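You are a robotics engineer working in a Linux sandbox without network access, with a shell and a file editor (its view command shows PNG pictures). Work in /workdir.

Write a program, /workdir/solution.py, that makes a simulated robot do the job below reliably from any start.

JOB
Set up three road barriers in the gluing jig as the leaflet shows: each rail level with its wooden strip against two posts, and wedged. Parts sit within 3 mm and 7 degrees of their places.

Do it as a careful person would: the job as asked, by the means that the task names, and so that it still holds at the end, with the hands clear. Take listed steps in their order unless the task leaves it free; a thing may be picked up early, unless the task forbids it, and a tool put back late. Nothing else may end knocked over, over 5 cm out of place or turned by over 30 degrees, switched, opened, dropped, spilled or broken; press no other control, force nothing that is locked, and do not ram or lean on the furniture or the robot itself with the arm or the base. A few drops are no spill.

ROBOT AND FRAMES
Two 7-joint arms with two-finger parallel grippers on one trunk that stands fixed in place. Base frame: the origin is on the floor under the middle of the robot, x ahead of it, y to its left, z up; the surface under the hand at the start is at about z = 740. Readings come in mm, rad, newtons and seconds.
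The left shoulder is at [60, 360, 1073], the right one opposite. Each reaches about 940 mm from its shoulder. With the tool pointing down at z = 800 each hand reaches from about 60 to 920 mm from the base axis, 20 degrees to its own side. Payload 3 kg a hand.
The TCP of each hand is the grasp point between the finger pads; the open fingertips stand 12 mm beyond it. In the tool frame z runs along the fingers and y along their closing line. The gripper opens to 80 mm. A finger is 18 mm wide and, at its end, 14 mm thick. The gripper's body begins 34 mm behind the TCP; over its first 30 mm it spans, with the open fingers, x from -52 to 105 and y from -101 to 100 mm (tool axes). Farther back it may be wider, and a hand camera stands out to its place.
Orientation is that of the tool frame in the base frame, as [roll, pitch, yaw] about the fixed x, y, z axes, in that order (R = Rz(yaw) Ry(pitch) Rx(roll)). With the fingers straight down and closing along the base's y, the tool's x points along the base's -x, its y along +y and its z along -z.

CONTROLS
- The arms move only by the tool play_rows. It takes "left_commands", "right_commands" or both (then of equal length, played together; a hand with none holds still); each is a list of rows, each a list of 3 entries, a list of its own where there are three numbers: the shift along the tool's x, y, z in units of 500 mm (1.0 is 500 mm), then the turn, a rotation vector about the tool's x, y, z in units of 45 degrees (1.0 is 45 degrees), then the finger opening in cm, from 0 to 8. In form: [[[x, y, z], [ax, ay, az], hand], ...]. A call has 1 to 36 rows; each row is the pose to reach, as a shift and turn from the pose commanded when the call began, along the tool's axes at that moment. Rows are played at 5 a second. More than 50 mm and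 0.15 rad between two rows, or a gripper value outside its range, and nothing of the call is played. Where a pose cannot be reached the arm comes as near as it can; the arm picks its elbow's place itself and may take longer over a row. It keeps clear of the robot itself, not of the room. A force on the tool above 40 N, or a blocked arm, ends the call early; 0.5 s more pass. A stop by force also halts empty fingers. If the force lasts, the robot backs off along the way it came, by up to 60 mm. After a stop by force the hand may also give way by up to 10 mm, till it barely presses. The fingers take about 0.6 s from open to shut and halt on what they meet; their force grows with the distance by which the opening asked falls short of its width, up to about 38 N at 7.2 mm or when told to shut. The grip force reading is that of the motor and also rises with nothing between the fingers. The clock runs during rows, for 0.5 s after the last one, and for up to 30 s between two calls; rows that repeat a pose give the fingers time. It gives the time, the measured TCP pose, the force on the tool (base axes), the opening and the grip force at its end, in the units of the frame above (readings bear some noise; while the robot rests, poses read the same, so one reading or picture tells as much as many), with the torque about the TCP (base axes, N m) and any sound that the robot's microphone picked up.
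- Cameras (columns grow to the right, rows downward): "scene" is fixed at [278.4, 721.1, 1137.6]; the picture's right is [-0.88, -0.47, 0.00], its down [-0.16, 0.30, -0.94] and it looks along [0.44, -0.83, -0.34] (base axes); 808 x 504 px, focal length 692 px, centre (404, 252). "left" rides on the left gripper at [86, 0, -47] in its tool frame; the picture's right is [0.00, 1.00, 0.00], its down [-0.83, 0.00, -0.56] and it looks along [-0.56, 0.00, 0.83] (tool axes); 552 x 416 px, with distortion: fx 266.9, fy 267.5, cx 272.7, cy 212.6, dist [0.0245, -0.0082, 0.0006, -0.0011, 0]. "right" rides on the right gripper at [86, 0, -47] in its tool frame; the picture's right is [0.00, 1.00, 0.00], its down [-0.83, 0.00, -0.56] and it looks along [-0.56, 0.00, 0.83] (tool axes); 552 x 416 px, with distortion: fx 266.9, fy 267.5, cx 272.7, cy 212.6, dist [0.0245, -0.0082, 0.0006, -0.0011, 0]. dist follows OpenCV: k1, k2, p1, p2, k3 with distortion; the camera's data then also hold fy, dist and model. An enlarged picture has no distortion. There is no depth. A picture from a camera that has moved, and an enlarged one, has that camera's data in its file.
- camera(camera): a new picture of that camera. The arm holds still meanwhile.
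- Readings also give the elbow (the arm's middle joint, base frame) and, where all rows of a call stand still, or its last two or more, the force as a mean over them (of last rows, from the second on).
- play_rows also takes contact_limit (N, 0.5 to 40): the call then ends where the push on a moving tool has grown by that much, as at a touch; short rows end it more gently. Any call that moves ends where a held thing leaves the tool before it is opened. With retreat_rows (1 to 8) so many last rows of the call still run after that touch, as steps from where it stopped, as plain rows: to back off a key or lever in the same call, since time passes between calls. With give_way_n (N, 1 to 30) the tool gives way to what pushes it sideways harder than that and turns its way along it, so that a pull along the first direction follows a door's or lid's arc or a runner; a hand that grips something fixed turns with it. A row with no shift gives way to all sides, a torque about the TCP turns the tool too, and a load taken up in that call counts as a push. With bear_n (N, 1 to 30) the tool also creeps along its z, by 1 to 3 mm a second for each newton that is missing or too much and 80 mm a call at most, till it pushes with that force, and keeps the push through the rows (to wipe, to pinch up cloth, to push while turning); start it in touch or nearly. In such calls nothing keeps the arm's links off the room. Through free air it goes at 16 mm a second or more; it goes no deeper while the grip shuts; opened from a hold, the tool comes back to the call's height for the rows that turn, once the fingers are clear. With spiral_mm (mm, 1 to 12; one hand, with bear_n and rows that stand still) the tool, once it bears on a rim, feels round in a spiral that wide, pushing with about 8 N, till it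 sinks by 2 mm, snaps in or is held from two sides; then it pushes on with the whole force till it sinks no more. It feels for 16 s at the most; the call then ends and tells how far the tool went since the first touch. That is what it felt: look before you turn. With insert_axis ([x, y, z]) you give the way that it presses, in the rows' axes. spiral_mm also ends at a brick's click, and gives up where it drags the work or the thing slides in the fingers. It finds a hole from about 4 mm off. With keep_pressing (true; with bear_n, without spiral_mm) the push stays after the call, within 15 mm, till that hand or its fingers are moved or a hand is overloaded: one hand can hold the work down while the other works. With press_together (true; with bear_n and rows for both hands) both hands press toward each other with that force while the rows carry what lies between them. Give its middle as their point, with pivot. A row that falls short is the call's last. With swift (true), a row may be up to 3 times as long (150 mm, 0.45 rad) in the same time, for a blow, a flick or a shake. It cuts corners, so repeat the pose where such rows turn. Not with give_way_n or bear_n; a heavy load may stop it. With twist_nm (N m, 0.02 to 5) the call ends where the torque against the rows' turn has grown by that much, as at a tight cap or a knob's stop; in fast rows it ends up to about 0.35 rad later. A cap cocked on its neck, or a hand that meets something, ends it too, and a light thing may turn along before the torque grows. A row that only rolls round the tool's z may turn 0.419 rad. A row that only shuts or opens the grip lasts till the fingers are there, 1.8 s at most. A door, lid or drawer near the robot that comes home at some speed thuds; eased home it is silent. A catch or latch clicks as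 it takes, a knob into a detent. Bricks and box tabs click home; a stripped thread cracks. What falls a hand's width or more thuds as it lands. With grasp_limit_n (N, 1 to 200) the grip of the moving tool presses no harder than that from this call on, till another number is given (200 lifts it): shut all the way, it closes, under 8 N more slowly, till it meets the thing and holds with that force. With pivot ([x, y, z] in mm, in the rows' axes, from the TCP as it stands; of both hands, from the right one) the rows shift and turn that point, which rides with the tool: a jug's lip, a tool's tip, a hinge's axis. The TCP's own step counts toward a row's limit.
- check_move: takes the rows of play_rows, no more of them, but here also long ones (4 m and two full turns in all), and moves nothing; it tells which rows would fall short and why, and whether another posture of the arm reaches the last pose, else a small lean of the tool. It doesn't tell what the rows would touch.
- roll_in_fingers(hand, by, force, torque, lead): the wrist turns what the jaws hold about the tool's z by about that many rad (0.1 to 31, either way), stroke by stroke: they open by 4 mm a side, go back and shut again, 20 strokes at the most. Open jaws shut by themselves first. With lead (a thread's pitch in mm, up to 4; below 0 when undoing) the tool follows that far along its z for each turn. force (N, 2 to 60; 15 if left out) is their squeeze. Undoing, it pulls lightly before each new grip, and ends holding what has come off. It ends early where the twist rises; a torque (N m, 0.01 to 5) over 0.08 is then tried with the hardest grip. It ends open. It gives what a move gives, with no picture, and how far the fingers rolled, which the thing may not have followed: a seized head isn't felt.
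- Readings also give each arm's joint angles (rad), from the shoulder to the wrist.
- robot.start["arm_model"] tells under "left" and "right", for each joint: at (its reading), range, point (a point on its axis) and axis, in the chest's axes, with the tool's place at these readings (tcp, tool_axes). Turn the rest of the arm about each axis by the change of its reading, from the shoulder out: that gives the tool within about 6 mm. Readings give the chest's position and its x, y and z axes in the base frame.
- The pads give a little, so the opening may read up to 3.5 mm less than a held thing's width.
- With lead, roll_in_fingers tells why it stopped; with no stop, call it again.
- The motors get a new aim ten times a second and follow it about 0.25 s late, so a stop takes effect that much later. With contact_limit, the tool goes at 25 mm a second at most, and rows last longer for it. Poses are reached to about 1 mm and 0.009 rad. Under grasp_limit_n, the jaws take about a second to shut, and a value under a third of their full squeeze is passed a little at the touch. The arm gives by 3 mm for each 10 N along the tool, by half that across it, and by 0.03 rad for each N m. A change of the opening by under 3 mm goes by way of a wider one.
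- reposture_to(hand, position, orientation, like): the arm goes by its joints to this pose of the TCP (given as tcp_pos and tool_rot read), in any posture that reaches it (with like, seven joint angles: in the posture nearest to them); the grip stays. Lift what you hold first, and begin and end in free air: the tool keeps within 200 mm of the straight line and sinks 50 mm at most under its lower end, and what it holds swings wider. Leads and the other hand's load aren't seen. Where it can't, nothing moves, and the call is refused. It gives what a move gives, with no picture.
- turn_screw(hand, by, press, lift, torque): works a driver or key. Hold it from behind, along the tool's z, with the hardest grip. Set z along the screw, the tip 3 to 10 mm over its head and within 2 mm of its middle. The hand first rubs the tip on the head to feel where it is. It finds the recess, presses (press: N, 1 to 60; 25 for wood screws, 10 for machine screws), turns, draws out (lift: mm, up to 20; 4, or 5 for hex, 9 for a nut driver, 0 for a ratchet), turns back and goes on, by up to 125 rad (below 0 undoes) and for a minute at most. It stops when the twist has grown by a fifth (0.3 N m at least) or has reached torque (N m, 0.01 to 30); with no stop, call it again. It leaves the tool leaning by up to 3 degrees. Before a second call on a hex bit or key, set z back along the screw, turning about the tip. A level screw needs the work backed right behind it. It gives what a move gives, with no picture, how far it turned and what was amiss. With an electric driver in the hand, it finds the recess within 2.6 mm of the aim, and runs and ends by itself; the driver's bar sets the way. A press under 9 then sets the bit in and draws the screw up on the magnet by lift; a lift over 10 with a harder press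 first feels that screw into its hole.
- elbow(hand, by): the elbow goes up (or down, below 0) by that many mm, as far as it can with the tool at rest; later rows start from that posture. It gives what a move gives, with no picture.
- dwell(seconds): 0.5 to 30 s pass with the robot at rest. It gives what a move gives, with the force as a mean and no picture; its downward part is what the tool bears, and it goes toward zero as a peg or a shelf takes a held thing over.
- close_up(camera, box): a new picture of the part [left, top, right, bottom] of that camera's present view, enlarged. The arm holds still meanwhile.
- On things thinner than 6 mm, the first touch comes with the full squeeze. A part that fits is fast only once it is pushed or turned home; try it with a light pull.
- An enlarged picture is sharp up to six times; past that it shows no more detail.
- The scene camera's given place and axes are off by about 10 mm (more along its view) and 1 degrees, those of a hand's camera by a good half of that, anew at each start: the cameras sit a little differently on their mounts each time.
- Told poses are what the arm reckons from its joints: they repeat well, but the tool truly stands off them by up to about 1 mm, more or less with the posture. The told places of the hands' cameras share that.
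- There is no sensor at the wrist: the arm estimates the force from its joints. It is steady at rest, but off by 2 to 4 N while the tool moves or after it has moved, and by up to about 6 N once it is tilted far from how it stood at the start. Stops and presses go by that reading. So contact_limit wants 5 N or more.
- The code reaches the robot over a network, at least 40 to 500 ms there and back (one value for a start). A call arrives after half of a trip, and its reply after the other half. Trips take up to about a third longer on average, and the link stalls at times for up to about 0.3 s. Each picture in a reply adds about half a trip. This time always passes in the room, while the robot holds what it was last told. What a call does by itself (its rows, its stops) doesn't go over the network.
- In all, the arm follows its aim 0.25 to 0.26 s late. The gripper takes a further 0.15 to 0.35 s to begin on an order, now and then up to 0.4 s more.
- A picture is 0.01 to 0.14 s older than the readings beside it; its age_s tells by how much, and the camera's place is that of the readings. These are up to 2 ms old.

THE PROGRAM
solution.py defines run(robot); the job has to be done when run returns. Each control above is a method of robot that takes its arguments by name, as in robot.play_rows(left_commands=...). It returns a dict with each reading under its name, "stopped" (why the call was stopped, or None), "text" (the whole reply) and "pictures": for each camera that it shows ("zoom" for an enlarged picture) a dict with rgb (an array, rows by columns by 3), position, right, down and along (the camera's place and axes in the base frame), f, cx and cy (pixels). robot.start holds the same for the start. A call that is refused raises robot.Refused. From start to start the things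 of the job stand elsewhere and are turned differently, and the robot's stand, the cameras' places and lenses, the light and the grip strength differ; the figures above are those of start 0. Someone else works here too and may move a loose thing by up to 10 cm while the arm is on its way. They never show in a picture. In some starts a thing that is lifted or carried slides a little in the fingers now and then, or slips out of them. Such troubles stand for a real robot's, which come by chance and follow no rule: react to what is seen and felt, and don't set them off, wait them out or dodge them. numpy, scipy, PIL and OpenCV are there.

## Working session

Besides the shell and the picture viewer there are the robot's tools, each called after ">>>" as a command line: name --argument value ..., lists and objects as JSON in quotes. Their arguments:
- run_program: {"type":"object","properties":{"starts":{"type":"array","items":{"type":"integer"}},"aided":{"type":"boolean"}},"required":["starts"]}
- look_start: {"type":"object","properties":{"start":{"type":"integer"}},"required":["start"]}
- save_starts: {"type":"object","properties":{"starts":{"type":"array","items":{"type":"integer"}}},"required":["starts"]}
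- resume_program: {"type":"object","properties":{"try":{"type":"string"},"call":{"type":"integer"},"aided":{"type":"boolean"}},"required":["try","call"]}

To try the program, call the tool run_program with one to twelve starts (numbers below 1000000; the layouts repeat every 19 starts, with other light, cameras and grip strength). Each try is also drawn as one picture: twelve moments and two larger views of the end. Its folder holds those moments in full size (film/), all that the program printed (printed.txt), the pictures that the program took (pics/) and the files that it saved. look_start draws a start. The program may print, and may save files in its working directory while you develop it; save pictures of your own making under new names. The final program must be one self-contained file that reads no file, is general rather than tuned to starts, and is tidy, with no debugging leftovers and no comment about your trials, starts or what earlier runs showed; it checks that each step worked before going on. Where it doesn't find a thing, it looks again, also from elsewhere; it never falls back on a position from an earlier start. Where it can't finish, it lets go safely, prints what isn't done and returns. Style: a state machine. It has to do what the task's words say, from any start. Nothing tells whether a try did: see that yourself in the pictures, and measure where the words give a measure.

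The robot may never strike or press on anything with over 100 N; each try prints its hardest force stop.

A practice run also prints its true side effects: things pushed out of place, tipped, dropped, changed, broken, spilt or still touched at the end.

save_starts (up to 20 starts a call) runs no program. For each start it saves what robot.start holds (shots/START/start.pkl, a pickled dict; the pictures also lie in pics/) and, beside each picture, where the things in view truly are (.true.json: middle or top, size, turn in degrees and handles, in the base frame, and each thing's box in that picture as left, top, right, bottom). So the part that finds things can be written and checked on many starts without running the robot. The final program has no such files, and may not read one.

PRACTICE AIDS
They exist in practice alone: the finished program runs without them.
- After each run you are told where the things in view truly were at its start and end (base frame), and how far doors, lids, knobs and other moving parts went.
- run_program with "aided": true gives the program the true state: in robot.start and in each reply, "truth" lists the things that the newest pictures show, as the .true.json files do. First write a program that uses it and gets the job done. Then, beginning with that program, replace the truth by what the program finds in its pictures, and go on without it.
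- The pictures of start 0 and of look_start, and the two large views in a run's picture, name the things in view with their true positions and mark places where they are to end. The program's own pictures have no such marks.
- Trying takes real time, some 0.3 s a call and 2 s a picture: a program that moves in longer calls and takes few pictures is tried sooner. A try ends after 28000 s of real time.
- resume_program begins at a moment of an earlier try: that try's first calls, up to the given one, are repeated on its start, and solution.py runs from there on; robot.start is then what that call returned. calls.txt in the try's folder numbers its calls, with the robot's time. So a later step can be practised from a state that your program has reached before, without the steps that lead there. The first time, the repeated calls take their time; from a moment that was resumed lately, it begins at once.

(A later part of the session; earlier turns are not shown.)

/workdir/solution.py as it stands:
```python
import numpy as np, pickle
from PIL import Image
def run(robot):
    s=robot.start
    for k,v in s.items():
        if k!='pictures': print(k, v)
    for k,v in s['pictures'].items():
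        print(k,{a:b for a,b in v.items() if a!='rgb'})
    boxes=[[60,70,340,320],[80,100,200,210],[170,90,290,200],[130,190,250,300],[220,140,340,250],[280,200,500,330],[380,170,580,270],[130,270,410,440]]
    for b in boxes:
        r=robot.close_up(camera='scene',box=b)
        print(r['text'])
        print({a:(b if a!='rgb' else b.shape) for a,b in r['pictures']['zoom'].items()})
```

View /workdir/runs/001_start0/pics/001_zoom.png

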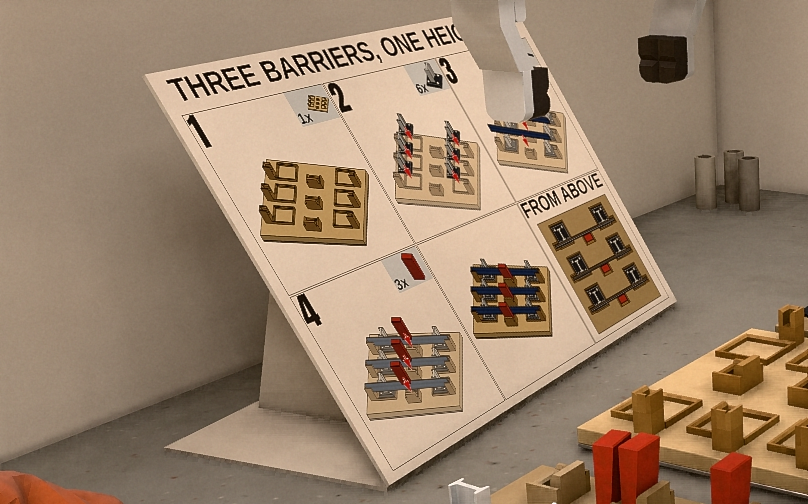

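View /workdir/runs/001_start0/pics/006_zoom.png

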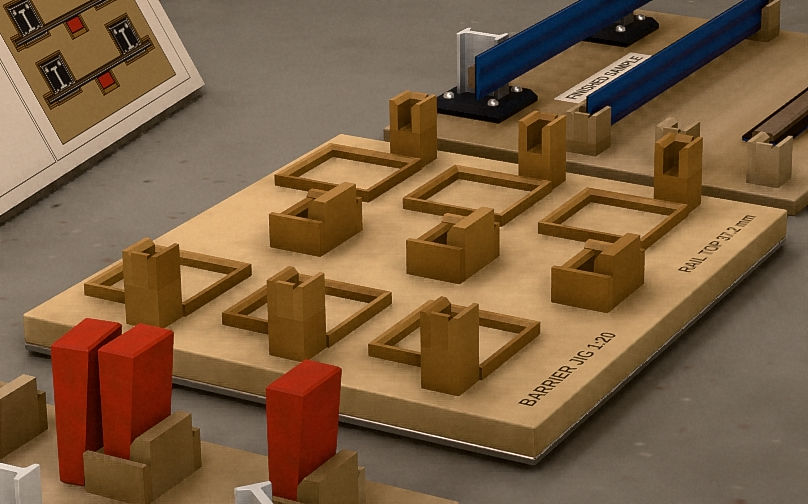

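View /workdir/runs/001_start0/pics/007_zoom.png

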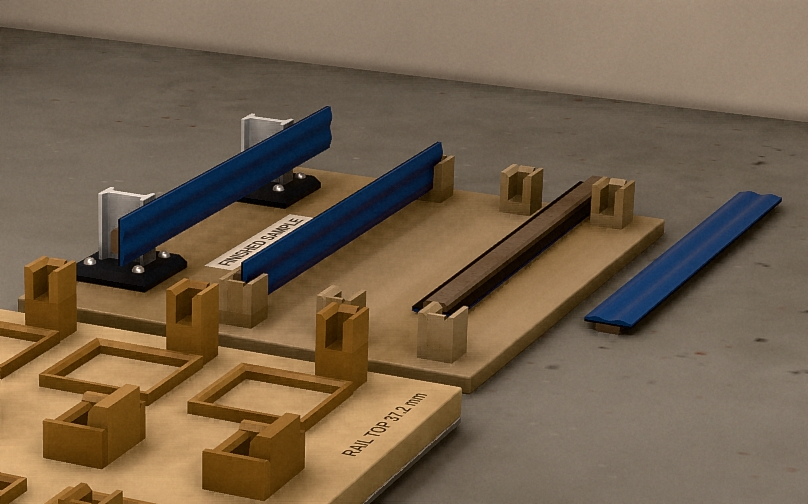

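View /workdir/runs/001_start0/pics/008_zoom.png

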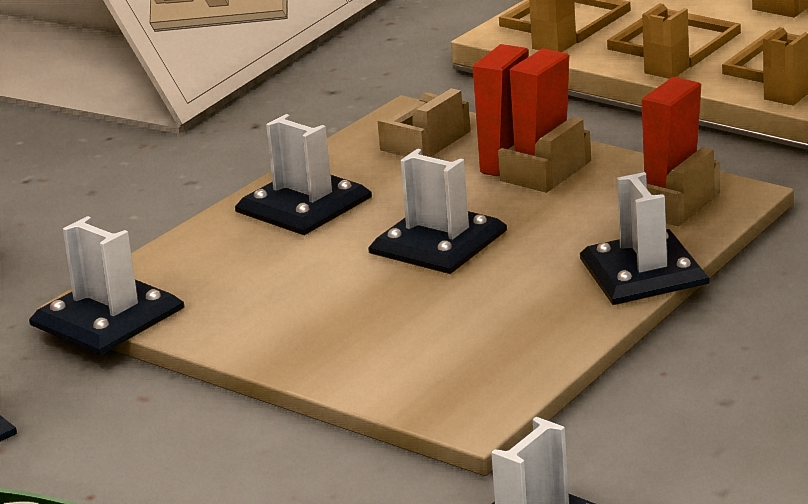

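```bash
cd /workdir; cat > /tmp/list.py <<'EOF'
import json,sys,pickle,glob
for s in sys.argv[1:]:
    seen={}
    for c in ['scene','left','right']:
        for t in json.load(open(f'shots/{s}/pics/000_{c}.true.json'))['things']:
            seen.setdefault((t['name'],tuple(t.get('centre',[0]))),[t,[]])[1].append(c[0])
    st=pickle.load(open(f'shots/{s}/start.pkl','rb'))
    print('== start',s, st['left_tcp_pos'],st['right_tcp_pos'],st['pictures']['scene']['position'],st['chest position'])
    for k in sorted(seen):
        t,c=seen[k]
        print('  ',t['name'],t.get('centre'),t.get('size'),'yaw',t.get('yaw'),'tilt',t.get('tilt'),t.get('foot_top_z'),''.join(c))
EOF
python3 /tmp/list.py 0 1 2 3 4 5 6 7 8
python3 -c "
from PIL import Image
W=Image.new('RGB',(808*2,504*2))
for j,ss in enumerate([(1,2,3,4),(5,6,7,8)]):
  for i,s in enumerate(ss):
    W.paste(Image.open(f'shots/{s}/pics/000_scene.png'),(808*(i%2),504*(i//2)))
  W.save(f'/tmp/m{j}.png')
"
```

```text
== start 0 [604.3, 278.0, 1058.9] [467.1, -267.8, 1038.1] [ 278.4  721.1 1137.6] [-0.1, -0.1, 1072.9]
   gluing jig [740.0, -120.0, 763.0] [240.0, 220.0, 47.0] yaw -90.0 tilt 0 [740.0, 787.0] slr
   green rag [727.0, 426.0, 761.0] None yaw None tilt None None slr
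   large barrier post [602.0, 284.0, 759.0] [39.0, 39.0, 37.0] yaw -3.0 tilt 0 [740.0, 777.0] slr
   large barrier post [654.0, 135.0, 767.0] [39.0, 39.0, 37.0] yaw 52.0 tilt 0 [748.0, 785.0] slr
   large barrier post [740.0, 153.0, 767.0] [39.0, 39.0, 37.0] yaw -88.0 tilt 0 [748.0, 785.0] slr
   large barrier post [810.0, 153.0, 767.0] [39.0, 39.0, 37.0] yaw -94.0 tilt 0 [748.0, 785.0] slr
   large barrier post [815.0, 257.0, 767.0] [39.0, 39.0, 37.0] yaw 85.0 tilt 0 [748.0, 785.0] slr
   large barrier post [819.0, 334.0, 759.0] [39.0, 39.0, 37.0] yaw 165.0 tilt 0 [740.0, 777.0] slr
   large barrier rail [612.0, -476.0, 743.0] [210.0, 7.0, 21.0] yaw 88.0 tilt 90 [740.0, 747.0] slr
   large barrier rail [679.0, -441.0, 751.0] [210.0, 7.0, 21.0] yaw 89.0 tilt 90 [748.0, 755.0] slr
   large barrier rail [747.0, -397.0, 764.0] [210.0, 7.0, 21.0] yaw -91.0 tilt 0 [754.0, 775.0] slr
   post board [740.0, 155.0, 755.0] [220.0, 210.0, 30.0] yaw -90.0 tilt 0 [740.0, 770.0] slr
   rail board [742.0, -396.0, 754.0] [240.0, 210.0, 28.0] yaw -91.0 tilt 0 [740.0, 767.0] slr
   red wedge [673.0, 80.0, 774.0] [24.0, 14.0, 52.0] yaw -90.0 tilt 0 [748.0, 800.0] slr
   red wedge [738.0, 80.0, 774.0] [24.0, 14.0, 52.0] yaw -89.0 tilt 0 [748.0, 800.0] slr
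   red wedge [756.0, 83.0, 774.0] [24.0, 14.0, 52.0] yaw -82.0 tilt 0 [748.0, 800.0] slr
== start 1 [546.6, 249.2, 1088.1] [574.9, -251.9, 1048.7] [ 346.5 1179.2 1230.2] [-0.0, 0.0, 1072.9]
   finished sample barrier [813.0, -332.0, 767.0] [210.0, 39.0, 37.0] yaw -80.0 tilt 0 [748.0, 785.0] slr
   gluing jig [740.0, -70.0, 763.0] [240.0, 220.0, 47.0] yaw -90.0 tilt 0 [740.0, 787.0] slr
   large barrier post [568.0, 366.0, 759.0] [39.0, 39.0, 37.0] yaw 122.0 tilt 0 [740.0, 777.0] slr
   large barrier post [599.0, 215.0, 759.0] [39.0, 39.0, 37.0] yaw -17.0 tilt 0 [740.0, 777.0] slr
   large barrier post [697.0, 381.0, 759.0] [39.0, 39.0, 37.0] yaw 157.0 tilt 0 [740.0, 777.0] slr
   large barrier post [740.0, 203.0, 767.0] [39.0, 39.0, 37.0] yaw -88.0 tilt 0 [748.0, 785.0] slr
   large barrier post [776.0, 382.0, 759.0] [39.0, 39.0, 37.0] yaw -31.0 tilt 0 [740.0, 777.0] slr
   large barrier post [797.0, 196.0, 767.0] [39.0, 39.0, 37.0] yaw -173.0 tilt 0 [748.0, 785.0] slr
   large barrier rail [556.0, -260.0, 743.0] [210.0, 7.0, 21.0] yaw 78.0 tilt 90 [740.0, 747.0] slr
   large barrier rail [697.0, -352.0, 764.0] [210.0, 7.0, 21.0] yaw -80.0 tilt 0 [754.0, 775.0] slr
   large barrier rail [741.0, -344.0, 764.0] [210.0, 7.0, 21.0] yaw -80.0 tilt 0 [754.0, 775.0] slr
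   post board [740.0, 205.0, 755.0] [220.0, 210.0, 30.0] yaw -90.0 tilt 0 [740.0, 770.0] slr
   rail board [737.0, -345.0, 754.0] [240.0, 210.0, 28.0] yaw -80.0 tilt 0 [740.0, 767.0] slr
   red wedge [644.0, 115.0, 774.0] [24.0, 14.0, 52.0] yaw 44.0 tilt 0 [748.0, 800.0] slr
   red wedge [710.0, 140.0, 774.0] [24.0, 14.0, 52.0] yaw -145.0 tilt 0 [748.0, 800.0] slr
   red wedge [828.0, 134.0, 774.0] [24.0, 14.0, 52.0] yaw -98.0 tilt 0 [748.0, 800.0] slr
== start 2 [588.7, 271.2, 1039.9] [636.1, -236.6, 1069.4] [ 471.   838.  1090.7] [0.2, 0.0, 1073.1]
   finished sample barrier [767.0, -364.0, 767.0] [210.0, 39.0, 37.0] yaw -86.0 tilt 0 [748.0, 785.0] slr
   gluing jig [690.0, -70.0, 763.0] [240.0, 220.0, 47.0] yaw -90.0 tilt 0 [740.0, 787.0] slr
   large barrier post [575.0, 242.0, 765.0] [39.0, 39.0, 37.0] yaw -138.0 tilt 14 [740.0, 790.0] slr
   large barrier post [610.0, 311.0, 767.0] [39.0, 39.0, 37.0] yaw 10.0 tilt 0 [748.0, 785.0] slr
   large barrier post [680.0, 322.0, 765.0] [39.0, 39.0, 37.0] yaw 31.0 tilt 17 [740.0, 791.0] slr
   large barrier post [690.0, 203.0, 767.0] [39.0, 39.0, 37.0] yaw -88.0 tilt 0 [748.0, 785.0] slr
   large barrier post [790.0, 359.0, 759.0] [39.0, 39.0, 37.0] yaw -102.0 tilt 0 [740.0, 777.0] slr
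   large barrier post [831.0, 202.0, 759.0] [39.0, 39.0, 37.0] yaw -48.0 tilt 0 [740.0, 777.0] slr
   large barrier rail [563.0, -363.0, 748.0] [210.0, 7.0, 21.0] yaw 102.0 tilt 80 [740.0, 756.0] slr
   large barrier rail [649.0, -372.0, 764.0] [210.0, 7.0, 21.0] yaw -86.0 tilt 0 [754.0, 775.0] slr
   large barrier rail [694.0, -369.0, 764.0] [210.0, 7.0, 21.0] yaw -86.0 tilt 0 [754.0, 775.0] slr
   post board [690.0, 205.0, 755.0] [220.0, 210.0, 30.0] yaw -90.0 tilt 0 [740.0, 770.0] slr
   rail board [689.0, -369.0, 754.0] [240.0, 210.0, 28.0] yaw -86.0 tilt 0 [740.0, 767.0] slr
   red wedge [565.0, 69.0, 747.0] [24.0, 14.0, 52.0] yaw 78.0 tilt 90 [740.0, 754.0] slr
   red wedge [665.0, 141.0, 774.0] [24.0, 14.0, 52.0] yaw -99.0 tilt 0 [748.0, 800.0] slr
   red wedge [731.0, 120.0, 774.0] [24.0, 14.0, 52.0] yaw 127.0 tilt 0 [748.0, 800.0] slr
== start 3 [560.2, 299.0, 1008.5] [510.7, -214.6, 1054.3] [ -14.1  610.7 1199.4] [0.1, 0.0, 1072.9]
   gluing jig [649.0, -67.0, 763.0] [240.0, 220.0, 47.0] yaw -94.0 tilt 0 [740.0, 787.0] slr
   green rag [627.0, 476.0, 761.0] None yaw None tilt None None slr
   large barrier post [483.0, 293.0, 759.0] [39.0, 39.0, 37.0] yaw -51.0 tilt 0 [740.0, 777.0] slr
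   large barrier post [514.0, 212.0, 763.0] [39.0, 39.0, 37.0] yaw 115.0 tilt 11 [740.0, 786.0] slr
   large barrier post [629.0, 362.0, 759.0] [39.0, 39.0, 37.0] yaw 108.0 tilt 0 [740.0, 777.0] slr
   large barrier post [640.0, 203.0, 767.0] [39.0, 39.0, 37.0] yaw -88.0 tilt 0 [748.0, 785.0] slr
   large barrier post [727.0, 189.0, 767.0] [39.0, 39.0, 37.0] yaw 112.0 tilt 0 [748.0, 785.0] slr
   large barrier post [747.0, 332.0, 763.0] [39.0, 39.0, 37.0] yaw -130.0 tilt 17 [740.0, 787.0] slr
   large barrier rail [457.0, -323.0, 743.0] [210.0, 7.0, 21.0] yaw 126.0 tilt 90 [740.0, 747.0] slr
   large barrier rail [603.0, -376.0, 764.0] [210.0, 7.0, 21.0] yaw -94.0 tilt 0 [754.0, 775.0] slr
   large barrier rail [648.0, -379.0, 764.0] [210.0, 7.0, 21.0] yaw -94.0 tilt 0 [754.0, 775.0] slr
   post board [640.0, 205.0, 755.0] [220.0, 210.0, 30.0] yaw -90.0 tilt 0 [740.0, 770.0] slr
   rail board [643.0, -379.0, 754.0] [240.0, 210.0, 28.0] yaw -94.0 tilt 0 [740.0, 767.0] slr
   red wedge [461.0, 181.0, 766.0] [24.0, 14.0, 52.0] yaw -44.0 tilt 0 [740.0, 792.0] slr
   red wedge [677.0, 112.0, 774.0] [24.0, 14.0, 52.0] yaw 104.0 tilt 0 [748.0, 800.0] slr
   red wedge [788.0, 134.0, 745.0] [24.0, 14.0, 52.0] yaw 108.0 tilt 84 [735.0, 754.0] slr
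== start 4 [497.5, 178.5, 1038.6] [648.1, -178.5, 1077.9] [ 121.1 1117.  1278.8] [0.1, -0.0, 1073.0]
   barrier leaflet [872.0, -92.0, 873.0] [420.0, 193.0, 265.0] yaw -93.0 tilt 0 [740.0, 1005.0] slr
   finished sample barrier [713.0, -349.0, 767.0] [210.0, 39.0, 37.0] yaw -92.0 tilt 0 [748.0, 785.0] slr
   gluing jig [640.0, -70.0, 763.0] [240.0, 220.0, 47.0] yaw -90.0 tilt 0 [740.0, 787.0] slr
   large barrier post [456.0, 138.0, 759.0] [39.0, 39.0, 37.0] yaw 26.0 tilt 0 [740.0, 777.0] slr
   large barrier post [570.0, 203.0, 767.0] [39.0, 39.0, 37.0] yaw -93.0 tilt 0 [748.0, 785.0] slr
   large barrier post [640.0, 203.0, 767.0] [39.0, 39.0, 37.0] yaw -88.0 tilt 0 [748.0, 785.0] slr
   large barrier post [699.0, 389.0, 759.0] [39.0, 39.0, 37.0] yaw -23.0 tilt 0 [740.0, 777.0] slr
   large barrier post [724.0, 325.0, 765.0] [39.0, 39.0, 37.0] yaw 16.0 tilt 16 [740.0, 789.0] slr
   large barrier post [763.0, 208.0, 763.0] [39.0, 39.0, 37.0] yaw 52.0 tilt 11 [740.0, 787.0] slr
   large barrier rail [541.0, -382.0, 751.0] [210.0, 7.0, 21.0] yaw -105.0 tilt 90 [748.0, 755.0] slr
   large barrier rail [595.0, -345.0, 764.0] [210.0, 7.0, 21.0] yaw -92.0 tilt 0 [754.0, 775.0] slr
   large barrier rail [640.0, -347.0, 764.0] [210.0, 7.0, 21.0] yaw -92.0 tilt 0 [754.0, 775.0] slr
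   post board [640.0, 205.0, 755.0] [220.0, 210.0, 30.0] yaw -90.0 tilt 0 [740.0, 770.0] slr
   red wedge [520.0, 125.0, 766.0] [24.0, 14.0, 52.0] yaw -150.0 tilt 0 [740.0, 792.0] slr
   red wedge [613.0, 134.0, 774.0] [24.0, 14.0, 52.0] yaw 24.0 tilt 0 [748.0, 800.0] slr
   red wedge [697.0, 175.0, 774.0] [24.0, 14.0, 52.0] yaw -42.0 tilt 0 [748.0, 800.0] slr
== start 5 [483.3, 363.2, 983.0] [529.4, -96.7, 1001.2] [  86.2  665.3 1051.4] [0.0, -0.0, 1073.2]
   gluing jig [690.0, 30.0, 763.0] [240.0, 220.0, 47.0] yaw -90.0 tilt 0 [740.0, 787.0] slr
   green rag [677.0, 576.0, 761.0] None yaw None tilt None None slr
   large barrier post [530.0, 355.0, 759.0] [39.0, 39.0, 37.0] yaw 175.0 tilt 0 [740.0, 777.0] slr
   large barrier post [608.0, 290.0, 767.0] [39.0, 39.0, 37.0] yaw -30.0 tilt 0 [748.0, 785.0] slr
   large barrier post [690.0, 286.0, 767.0] [39.0, 39.0, 37.0] yaw -85.0 tilt 0 [748.0, 785.0] slr
   large barrier post [697.0, 349.0, 767.0] [39.0, 39.0, 37.0] yaw -73.0 tilt 0 [748.0, 785.0] slr
   large barrier post [756.0, 364.0, 767.0] [39.0, 39.0, 37.0] yaw -84.0 tilt 0 [748.0, 785.0] slr
   large barrier post [789.0, 270.0, 767.0] [39.0, 39.0, 37.0] yaw 157.0 tilt 0 [748.0, 785.0] slr
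   large barrier rail [555.0, -203.0, 749.0] [210.0, 7.0, 21.0] yaw -54.0 tilt 94 [740.0, 758.0] slr
   large barrier rail [653.0, -250.0, 764.0] [210.0, 7.0, 21.0] yaw -91.0 tilt 0 [754.0, 775.0] slr
   large barrier rail [698.0, -251.0, 764.0] [210.0, 7.0, 21.0] yaw -91.0 tilt 0 [754.0, 775.0] slr
   post board [690.0, 288.0, 755.0] [220.0, 210.0, 30.0] yaw -87.0 tilt 0 [740.0, 770.0] slr
   rail board [693.0, -251.0, 754.0] [240.0, 210.0, 28.0] yaw -91.0 tilt 0 [740.0, 767.0] slr
   red wedge [538.0, 186.0, 766.0] [24.0, 14.0, 52.0] yaw -81.0 tilt 0 [740.0, 792.0] slr
   red wedge [663.0, 199.0, 774.0] [24.0, 14.0, 52.0] yaw 102.0 tilt 0 [748.0, 800.0] slr
   red wedge [735.0, 182.0, 774.0] [24.0, 14.0, 52.0] yaw 83.0 tilt 0 [748.0, 800.0] slr
== start 6 [490.7, 229.6, 1059.5] [542.9, -261.1, 1027.2] [ 133.5  685.2 1231. ] [0.0, 0.2, 1073.0]
   finished sample barrier [762.0, -376.0, 767.0] [210.0, 39.0, 37.0] yaw -100.0 tilt 0 [748.0, 785.0] slr
   gluing jig [690.0, -70.0, 763.0] [240.0, 220.0, 47.0] yaw -90.0 tilt 0 [740.0, 787.0] slr
   large barrier post [465.0, 202.0, 759.0] [39.0, 39.0, 37.0] yaw 78.0 tilt 0 [740.0, 777.0] slr
   large barrier post [535.0, 133.0, 759.0] [39.0, 39.0, 37.0] yaw -67.0 tilt 0 [740.0, 777.0] slr
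   large barrier post [690.0, 203.0, 767.0] [39.0, 39.0, 37.0] yaw -88.0 tilt 0 [748.0, 785.0] slr
   large barrier post [697.0, 341.0, 763.0] [39.0, 39.0, 37.0] yaw 130.0 tilt 9 [740.0, 786.0] slr
   large barrier post [769.0, 330.0, 764.0] [39.0, 39.0, 37.0] yaw 68.0 tilt 13 [740.0, 787.0] slr
   large barrier post [788.0, 208.0, 767.0] [39.0, 39.0, 37.0] yaw 79.0 tilt 0 [748.0, 785.0] slr
   large barrier rail [501.0, -343.0, 743.0] [210.0, 7.0, 21.0] yaw 37.0 tilt 90 [740.0, 747.0] slr
   large barrier rail [646.0, -355.0, 764.0] [210.0, 7.0, 21.0] yaw -100.0 tilt 0 [754.0, 775.0] slr
   large barrier rail [690.0, -363.0, 764.0] [210.0, 7.0, 21.0] yaw -100.0 tilt 0 [754.0, 775.0] slr
   post board [690.0, 205.0, 755.0] [220.0, 210.0, 30.0] yaw -90.0 tilt 0 [740.0, 770.0] slr
   rail board [685.0, -362.0, 754.0] [240.0, 210.0, 28.0] yaw -100.0 tilt 0 [740.0, 767.0] slr
   red wedge [612.0, 73.0, 766.0] [24.0, 14.0, 52.0] yaw 6.0 tilt 0 [740.0, 792.0] slr
   red wedge [674.0, 82.0, 766.0] [24.0, 14.0, 52.0] yaw -2.0 tilt 0 [740.0, 792.0] slr
   red wedge [714.0, 110.0, 774.0] [24.0, 14.0, 52.0] yaw 36.0 tilt 0 [748.0, 800.0] slr
== start 7 [548.6, 211.8, 1088.3] [479.7, -196.8, 1023.0] [ 259.4 1061.6 1314.6] [-0.1, 0.0, 1073.1]
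   finished sample barrier [718.0, -335.0, 767.0] [210.0, 39.0, 37.0] yaw -88.0 tilt 0 [748.0, 785.0] slr
   gluing jig [640.0, -70.0, 763.0] [240.0, 220.0, 47.0] yaw -90.0 tilt 0 [740.0, 787.0] slr
   large barrier post [460.0, 98.0, 759.0] [39.0, 39.0, 37.0] yaw -75.0 tilt 0 [740.0, 777.0] slr
   large barrier post [517.0, 271.0, 763.0] [39.0, 39.0, 37.0] yaw -93.0 tilt 13 [740.0, 786.0] slr
   large barrier post [639.0, 313.0, 767.0] [39.0, 39.0, 37.0] yaw -129.0 tilt 0 [748.0, 785.0] slr
   large barrier post [640.0, 203.0, 767.0] [39.0, 39.0, 37.0] yaw -88.0 tilt 0 [748.0, 785.0] slr
   large barrier post [710.0, 203.0, 767.0] [39.0, 39.0, 37.0] yaw -94.0 tilt 0 [748.0, 785.0] slr
   large barrier post [780.0, 220.0, 759.0] [39.0, 39.0, 37.0] yaw -3.0 tilt 0 [740.0, 777.0] slr
   large barrier rail [462.0, -299.0, 743.0] [210.0, 7.0, 21.0] yaw 89.0 tilt 90 [740.0, 747.0] slr
   large barrier rail [600.0, -339.0, 764.0] [210.0, 7.0, 21.0] yaw -88.0 tilt 0 [754.0, 775.0] slr
   large barrier rail [645.0, -337.0, 764.0] [210.0, 7.0, 21.0] yaw -88.0 tilt 0 [754.0, 775.0] slr
   post board [640.0, 205.0, 755.0] [220.0, 210.0, 30.0] yaw -90.0 tilt 0 [740.0, 770.0] slr
   rail board [640.0, -337.0, 754.0] [240.0, 210.0, 28.0] yaw -88.0 tilt 0 [740.0, 767.0] slr
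   red wedge [590.0, 142.0, 774.0] [24.0, 14.0, 52.0] yaw -84.0 tilt 0 [748.0, 800.0] slr
   red wedge [670.0, 152.0, 774.0] [24.0, 14.0, 52.0] yaw 96.0 tilt 0 [748.0, 800.0] slr
   red wedge [743.0, 149.0, 774.0] [24.0, 14.0, 52.0] yaw -19.0 tilt 0 [748.0, 800.0] slr
== start 8 [567.3, 243.3, 1039.7] [647.7, -243.2, 1026.1] [ 290.7 1121.6 1399.6] [0.1, -0.0, 1072.9]
   finished sample barrier [721.0, -347.0, 767.0] [210.0, 39.0, 37.0] yaw -91.0 tilt 0 [748.0, 785.0] slr
   gluing jig [640.0, -70.0, 763.0] [240.0, 220.0, 47.0] yaw -90.0 tilt 0 [740.0, 787.0] slr
   large barrier post [506.0, 349.0, 759.0] [39.0, 39.0, 37.0] yaw 82.0 tilt 0 [740.0, 777.0] slr
   large barrier post [570.0, 203.0, 767.0] [39.0, 39.0, 37.0] yaw -93.0 tilt 0 [748.0, 785.0] slr
   large barrier post [611.0, 382.0, 759.0] [39.0, 39.0, 37.0] yaw -137.0 tilt 0 [740.0, 777.0] slr
   large barrier post [645.0, 236.0, 767.0] [39.0, 39.0, 37.0] yaw 35.0 tilt 0 [748.0, 785.0] slr
   large barrier post [733.0, 376.0, 759.0] [39.0, 39.0, 37.0] yaw -34.0 tilt 0 [740.0, 777.0] slr
   large barrier post [775.0, 242.0, 759.0] [39.0, 39.0, 37.0] yaw -116.0 tilt 0 [740.0, 777.0] slr
   large barrier rail [477.0, -262.0, 743.0] [210.0, 7.0, 21.0] yaw -94.0 tilt 90 [740.0, 747.0] slr
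   large barrier rail [603.0, -345.0, 764.0] [210.0, 7.0, 21.0] yaw -91.0 tilt 0 [754.0, 775.0] slr
   large barrier rail [648.0, -346.0, 764.0] [210.0, 7.0, 21.0] yaw -91.0 tilt 0 [754.0, 775.0] slr
   post board [640.0, 205.0, 755.0] [220.0, 210.0, 30.0] yaw -90.0 tilt 0 [740.0, 770.0] slr
   rail board [643.0, -345.0, 754.0] [240.0, 210.0, 28.0] yaw -91.0 tilt 0 [740.0, 767.0] slr
   red wedge [573.0, 130.0, 774.0] [24.0, 14.0, 52.0] yaw -90.0 tilt 0 [748.0, 800.0] slr
   red wedge [638.0, 130.0, 774.0] [24.0, 14.0, 52.0] yaw -90.0 tilt 0 [748.0, 800.0] slr
   red wedge [774.0, 161.0, 766.0] [24.0, 14.0, 52.0] yaw -121.0 tilt 0 [740.0, 792.0] slr
```

View /tmp/m0.png

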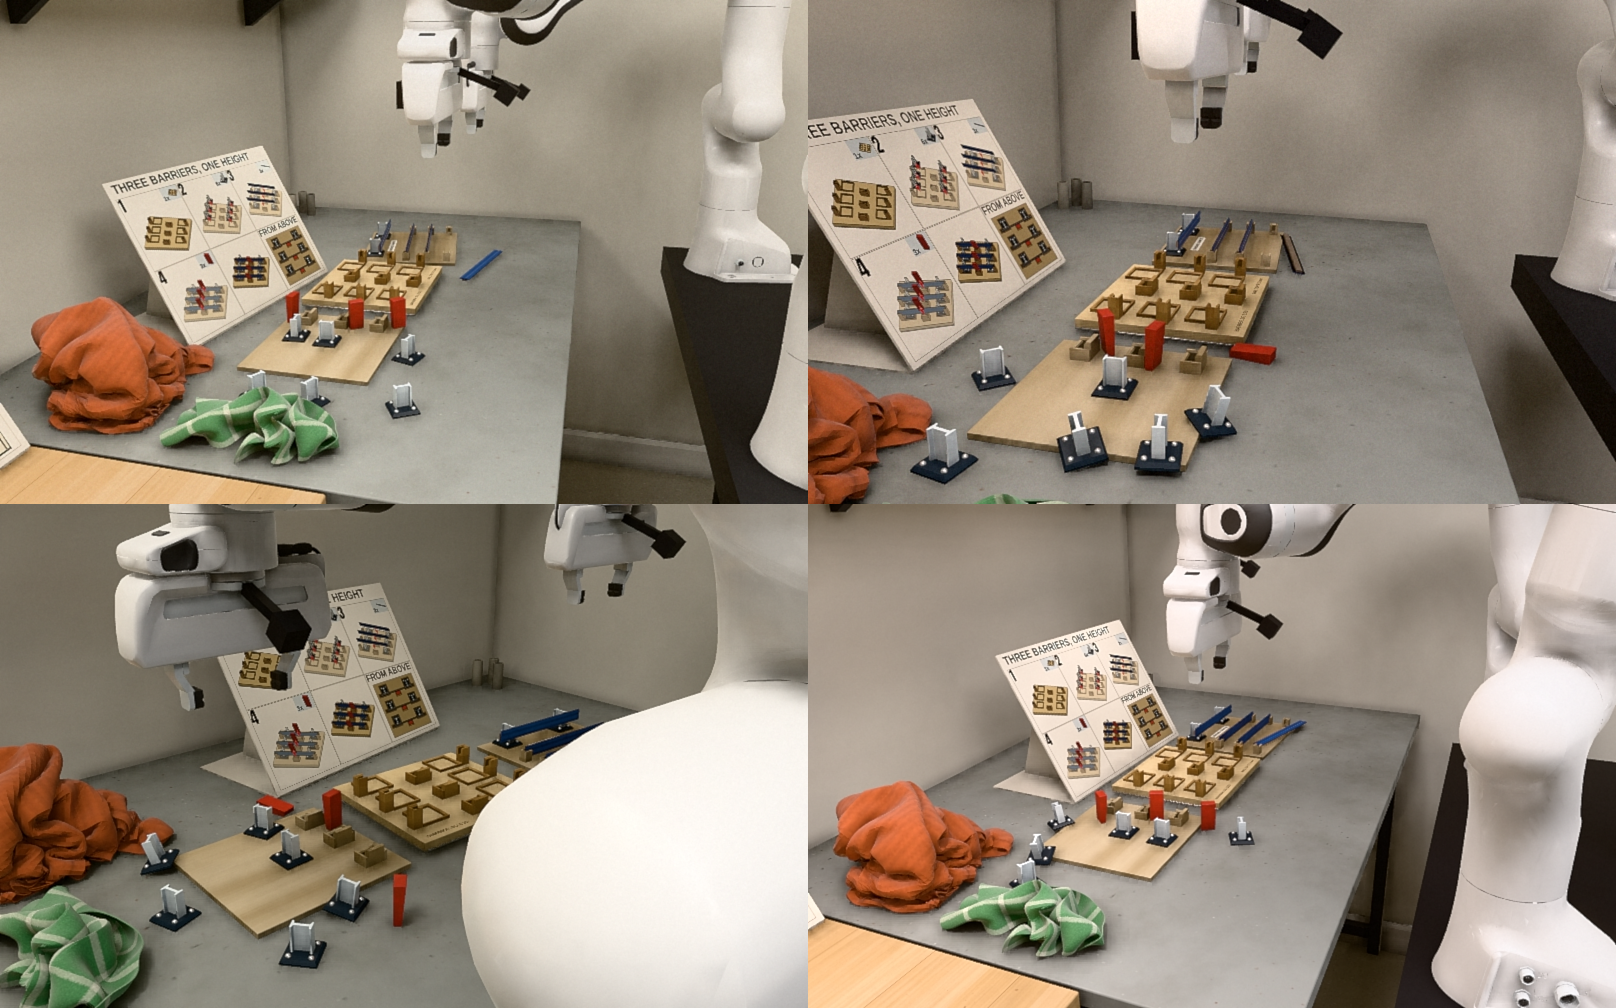

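View /tmp/m1.png

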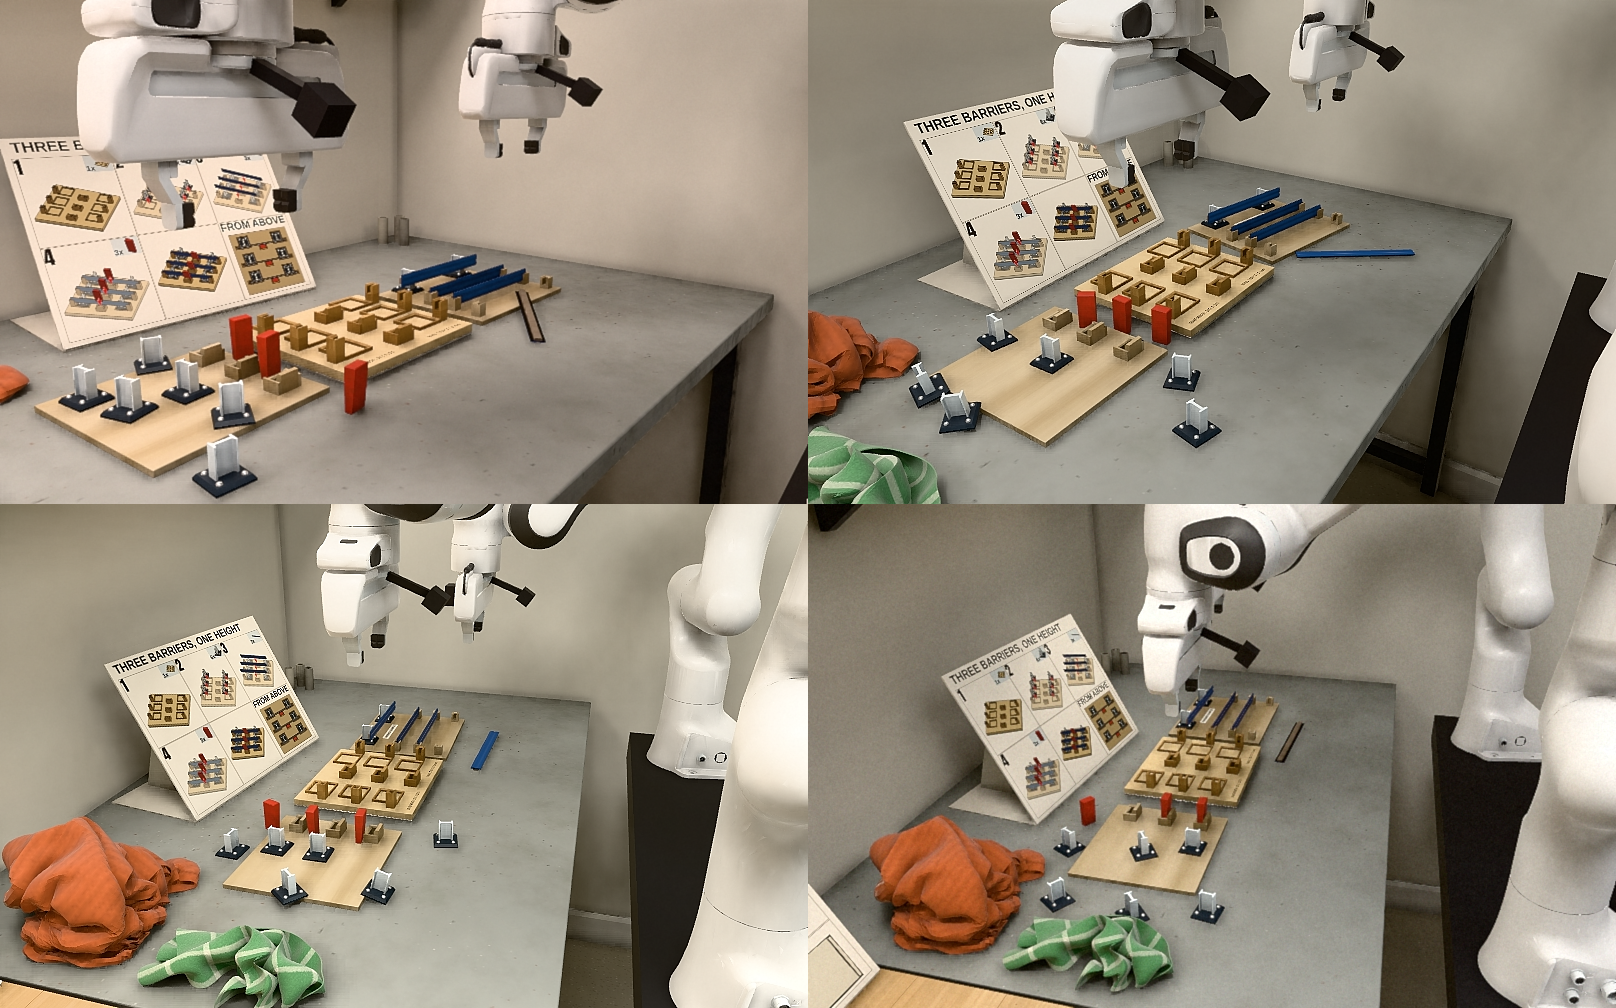

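```bash
mkdir -p /workdir/dev; cd /workdir; cat > dev/xlib.py <<'EOF'
import numpy as np, pickle, time
from scipy.spatial.transform import Rotation as Ro
DOWN=np.diag([-1.,1,-1])
def rz(a): return Ro.from_euler('z',a,degrees=True).as_matrix()
def ry(a): return Ro.from_euler('y',a,degrees=True).as_matrix()
def rx(a): return Ro.from_euler('x',a,degrees=True).as_matrix()
class X:
    def __init__(s,robot):
        s.r=robot; s.last=dict(robot.start); s.cmd={}; s.grip={}; s.log=[]; s.n=0
        for h in('left','right'):
            s.cmd[h]=s.pose(h); s.grip[h]=8.0
    def pose(s,h):
        return np.array(s.last[h+'_tcp_pos'],float),Ro.from_euler('xyz',s.last[h+'_tool_rot']).as_matrix()
    def take(s,r):
        s.n+=1
        s.last.update({k:v for k,v in r.items()})
        d={k:v for k,v in s.last.items() if k not in('pictures','text')}
        d['n']=s.n; d['pics']={k:{a:b for a,b in v.items() if a!='rgb'} for k,v in r.get('pictures',{}).items()}
        d['cmd']=dict(s.cmd)
        s.log.append(d); pickle.dump(s.log,open('log.pkl','wb'))
        return r
    def rows(s,h,p,R,g,step=45,turn=.14):
        p0,R0=s.cmd[h]; d=R0.T@(np.array(p,float)-p0); w=Ro.from_matrix(R0.T@R).as_rotvec()
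        n=int(max(1,np.ceil(np.linalg.norm(d)/step),np.ceil(np.linalg.norm(w)/turn)))
        return [[(d*k/n/500).tolist(),(w*k/n/(np.pi/4)).tolist(),g] for k in range(1,n+1)]
    def go(s,h,p=None,R=None,g=None,step=45,turn=.14,v=True,**kw):
        p=s.cmd[h][0] if p is None else np.array(p,float); R=s.cmd[h][1] if R is None else R
        g=s.grip[h] if g is None else g; s.grip[h]=g
        rows=s.rows(h,p,R,g,step,turn); s.cmd[h]=(p,R)
        r=s.take(s.r.play_rows(**{h+'_commands':rows},**kw))
        pm,Rm=s.pose(h)
        if v: print(s.n,h,'go',np.round(p,1),'err',np.round(pm-p,1),np.round(Ro.from_matrix(Rm@R.T).as_rotvec(),3),'F',r[h+'_force'],'w',r[h+'_grip_width'],r[h+'_grasp_force'],'q',r[h+'_joint angles'],r['stopped'],list(r.get('pictures',{})))
        if r['stopped']: s.cmd[h]=s.pose(h); print(r['text'])
        return r
    def cam(s,c):
        r=s.take(s.r.camera(camera=c)); return r['pictures'][c]
    def zoom(s,c,box):
        r=s.take(s.r.close_up(camera=c,box=[float(b) for b in box])); return r['pictures']['zoom']
    def view(s,h,tgt,dist,yaw=0,tilt=0):
        R=rz(yaw)@ry(tilt)@DOWN
        a=R@np.array([-.5624,0,.8269]); c=np.array(tgt)-a*dist
        return s.go(h,c-R@np.array([86,0,-47.]),R)
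    def zoom_at(s,h,P,mm):
        p,R=s.pose(h); q=R.T@(np.array(P)-p)-np.array([86,0,-47.])
        z=q@np.array([-.5624,0,.8269]); u=272.7+267*q[1]/z; v=212.6+267*(q@np.array([-.8269,0,-.5624]))/z
        w=max(46,267*mm/2/z); hh=w*416/552
        return s.zoom(h,[max(0,u-w),max(0,v-hh),min(552,u+w),min(416,v+hh)])
EOF
cat dev/xlib.py > solution.py; cat >> solution.py <<'EOF'
def run(robot):
    x=X(robot); t0=time.time()
    r=x.view('right',[950,-130,860],300,0,-25); print(r['text']); print(r.keys())
    r=x.take(robot.camera(camera='right')); print(r['text'], r.keys())
    for b in ([90,60,290,210],[190,60,390,210],[290,60,490,210],[70,180,290,345],[170,180,390,345],[280,180,500,345]):
        x.zoom('right',b)
    print(time.time()-t0)
    x.view('right',[700,-120,760],300,0,0)
    x.view('right',[700,-120,760],230,0,20)
    x.cam('right')
    x.zoom_at('right',[740,-120,760],330)
    for y in(-210,-120,-30): x.zoom_at('right',[680,y,765],100)
    print(robot.check_move(right_commands=[[[0,0,0.1],[0,0,0],8]])['text'])
    print(robot.check_move(right_commands=[[[-1,0,0.1],[0,0,0],8]]))
    print(time.time()-t0)
    import os,sys; print(os.getcwd(), os.listdir('.'), os.cpu_count(), sys.version)
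    import cv2,scipy; print(cv2.__version__, scipy.__version__, np.__version__)
EOF
```

```text
(no output)
```

>>> run_program --starts '[0]' --aided true

```text
start 0: the program ran to its end; ended at 14 s after 17 calls; force stops 0; side effects: none; picture: runs/003_start0/film.png
truly, at the start (base frame, mm): gluing jig middle [740.0, -120.0, 763.0], turned -90.0 degrees; large barrier post middle [602.0, 284.0, 759.0], turned -3.0 degrees; large barrier post middle [654.0, 135.0, 767.0], turned 52.0 degrees; large barrier rail middle [612.0, -476.0, 743.0], turned 88.0 degrees; red wedge middle [673.0, 80.0, 774.0], turned -90.0 degrees; large barrier post middle [819.0, 334.0, 759.0], turned 165.0 degrees; large barrier post middle [740.0, 153.0, 767.0], turned -88.0 degrees; large barrier rail middle [679.0, -441.0, 751.0], turned 89.0 degrees; red wedge middle [738.0, 80.0, 774.0], turned -89.0 degrees; large barrier post middle [815.0, 257.0, 767.0], turned 85.0 degrees; large barrier post middle [810.0, 153.0, 767.0], turned -94.0 degrees; large barrier rail middle [747.0, -397.0, 764.0], turned -91.0 degrees; red wedge middle [756.0, 83.0, 774.0], turned -82.0 degrees; green rag middle [727.0, 426.0, 761.0], its own corners [[732.0, 486.0, 742.0], [645.0, 451.0, 742.0], [802.0, 447.0, 764.0], [829.0, 438.0, 741.0]], 24% lying open; post board middle [740.0, 155.0, 755.0], turned -90.0 degrees; rail board middle [742.0, -396.0, 754.0], turned -91.0 degrees
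truly, at the end (base frame, mm): gluing jig middle [740.0, -120.0, 763.0], turned -90.0 degrees; large barrier post middle [602.0, 284.0, 759.0], turned -3.0 degrees; large barrier post middle [654.0, 135.0, 767.0], turned 52.0 degrees; large barrier rail middle [612.0, -476.0, 743.0], turned 88.0 degrees; red wedge middle [673.0, 80.0, 774.0], turned -90.0 degrees; large barrier post middle [819.0, 334.0, 759.0], turned 165.0 degrees; large barrier post middle [740.0, 153.0, 767.0], turned -88.0 degrees; large barrier rail middle [679.0, -441.0, 751.0], turned 89.0 degrees; red wedge middle [738.0, 80.0, 774.0], turned -89.0 degrees; large barrier post middle [815.0, 257.0, 767.0], turned 85.0 degrees; large barrier post middle [810.0, 153.0, 767.0], turned -94.0 degrees; large barrier rail middle [747.0, -397.0, 764.0], turned -91.0 degrees; red wedge middle [756.0, 83.0, 774.0], turned -82.0 degrees; post board middle [740.0, 155.0, 755.0], turned -90.0 degrees; rail board middle [742.0, -396.0, 754.0], turned -91.0 degrees; finished sample barrier middle [820.0, -398.0, 767.0], turned -91.0 degrees
 'centre': [740.0, -120.0, 763.0], 'size': [240.0, 220.0, 47.0], 'yaw': -90.0, 'tilt': 0, 'foot_top_z': [740.0, 787.0]}, {'name': 'large barrier post', 'centre': [602.0, 284.0, 759.0], 'size': [39.0, 39.0, 37.0], 'yaw': -3.0, 'tilt': 0, 'foot_top_z': [740.0, 777.0]}, {'name': 'large barrier post', 'centre': [654.0, 135.0, 767.0], 'size': [39.0, 39.0, 37.0], 'yaw': 52.0, 'tilt': 0, 'foot_top_z': [748.0, 785.0]}, {'name': 'large barrier rail', 'centre': [612.0, -476.0, 743.0], 'size': [210.0, 7.0, 21.0], 'yaw': 88.0, 'tilt': 90, 'foot_top_z': [740.0, 747.0]}, {'name': 'red wedge', 'centre': [673.0, 80.0, 774.0], 'size': [24.0, 14.0, 52.0], 'yaw': -90.0, 'tilt': 0, 'foot_top_z':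 [748.0, 800.0]}, {'name': 'large barrier post', 'centre': [819.0, 334.0, 759.0], 'size': [39.0, 39.0, 37.0], 'yaw': 165.0, 'tilt': 0, 'foot_top_z': [740.0, 777.0]}, {'name': 'large barrier post', 'centre': [740.0, 153.0, 767.0], 'size': [39.0, 39.0, 37.0], 'yaw': -88.0, 'tilt': 0, 'foot_top_z': [748.0, 785.0]}, {'name': 'large barrier rail', 'centre': [679.0, -441.0, 751.0], 'size': [210.0, 7.0, 21.0], 'yaw': 89.0, 'tilt': 90, 'foot_top_z': [748.0, 755.0]}, {'name': 'red wedge', 'centre': [738.0, 80.0, 774.0], 'size': [24.0, 14.0, 52.0], 'yaw': -89.0, 'tilt': 0, 'foot_top_z': [748.0, 800.0]}, {'name': 'large barrier post', 'centre': [815.0, 257.0, 767.0], 'size': [39.0, 39.0, 37.0], 'yaw': 85.0, 'tilt': 0, 'foot_top_z': [748.0, 785.0]}, {'name': 'large barrier post', 'centre': [810.0, 153.0, 767.0], 'size': [39.0, 39.0, 37.0], 'yaw': -94.0, 'tilt': 0, 'foot_top_z': [748.0, 785.0]}, {'name': 'large barrier rail', 'centre': [747.0, -397.0, 764.0], 'size': [210.0, 7.0, 21.0], 'yaw': -91.0, 'tilt': 0, 'foot_top_z': [754.0, 775.0]}, {'name': 'red wedge', 'centre': [756.0, 83.0, 774.0], 'size': [24.0, 14.0, 52.0], 'yaw': -82.0, 'tilt': 0, 'foot_top_z': [748.0, 800.0]}, {'name': 'post board', 'centre': [740.0, 155.0, 755.0], 'size': [220.0, 210.0, 30.0], 'yaw': -90.0, 'tilt': 0, 'foot_top_z': [740.0, 770.0]}, {'name': 'rail board', 'centre': [742.0, -396.0, 754.0], 'size': [240.0, 210.0, 28.0], 'yaw': -91.0, 'tilt': 0, 'foot_top_z': [740.0, 767.0]}, {'name': 'finished sample barrier', 'centre': [820.0, -398.0, 767.0], 'size': [210.0, 39.0, 37.0], 'yaw': -91.0, 'tilt': 0, 'foot_top_z': [748.0, 785.0]}], 'pictures': {}}
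11.176918983459473
/workdir/runs/003_start0 ['.link', 'solution.py', 'printed.txt', 'pics', 'log.pkl'] 2 3.13.15 (main, Aug  5 2026, 12:25:43) [GCC 15.3.0]
4.12.0 1.16.1 2.3.5
```

```bash
cd /workdir; cat runs/002_start0/printed.txt | cut -c1-1500; ls runs/002_start0 runs/002_start0/pics
cat > dev/mont.py <<'EOF'
import sys
from PIL import Image, ImageDraw
def mont(files,cols,out,scale=1.0):
    ims=[Image.open(f).convert('RGB') for f in files]
    ims=[i.resize((int(i.width*scale),int(i.height*scale)),Image.LANCZOS) for i in ims]
    w=max(i.width for i in ims);h=max(i.height for i in ims)
    W=Image.new('RGB',(w*cols,h*((len(ims)+cols-1)//cols)))
    for k,i in enumerate(ims):
        ImageDraw.Draw(i).text((3,3),files[k].split('/')[-1],fill=(255,255,0))
        W.paste(i,(w*(k%cols),h*(k//cols)))
    W.save(out)
if __name__=='__main__':
    mont(sys.argv[3:],int(sys.argv[1]),'/tmp/m.png',float(sys.argv[2]))
EOF
python3 dev/mont.py 3 1 runs/002_start0/pics/00[3-8]_zoom.png
```

```text
cat: runs/002_start0/printed.txt: No such file or directory
ls: cannot access 'runs/002_start0': No such file or directory
ls: cannot access 'runs/002_start0/pics': No such file or directory
Traceback (most recent call last):
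  File "/workdir/dev/mont.py", line 13, in <module>
    mont(sys.argv[3:],int(sys.argv[1]),'/tmp/m.png',float(sys.argv[2]))
    ~~~~^^^^^^^^^^^^^^^^^^^^^^^^^^^^^^^^^^^^^^^^^^^^^^^^^^^^^^^^^^^^^^^
  File "/workdir/dev/mont.py", line 4, in mont
    ims=[Image.open(f).convert('RGB') for f in files]
         ~~~~~~~~~~^^^
FileNotFoundError: [Errno 2] No such file or directory: 'runs/002_start0/pics/00[3-8]_zoom.png'
```

View /tmp/m.png

```text
The path /tmp/m.png does not exist. Please provide a valid path.
```

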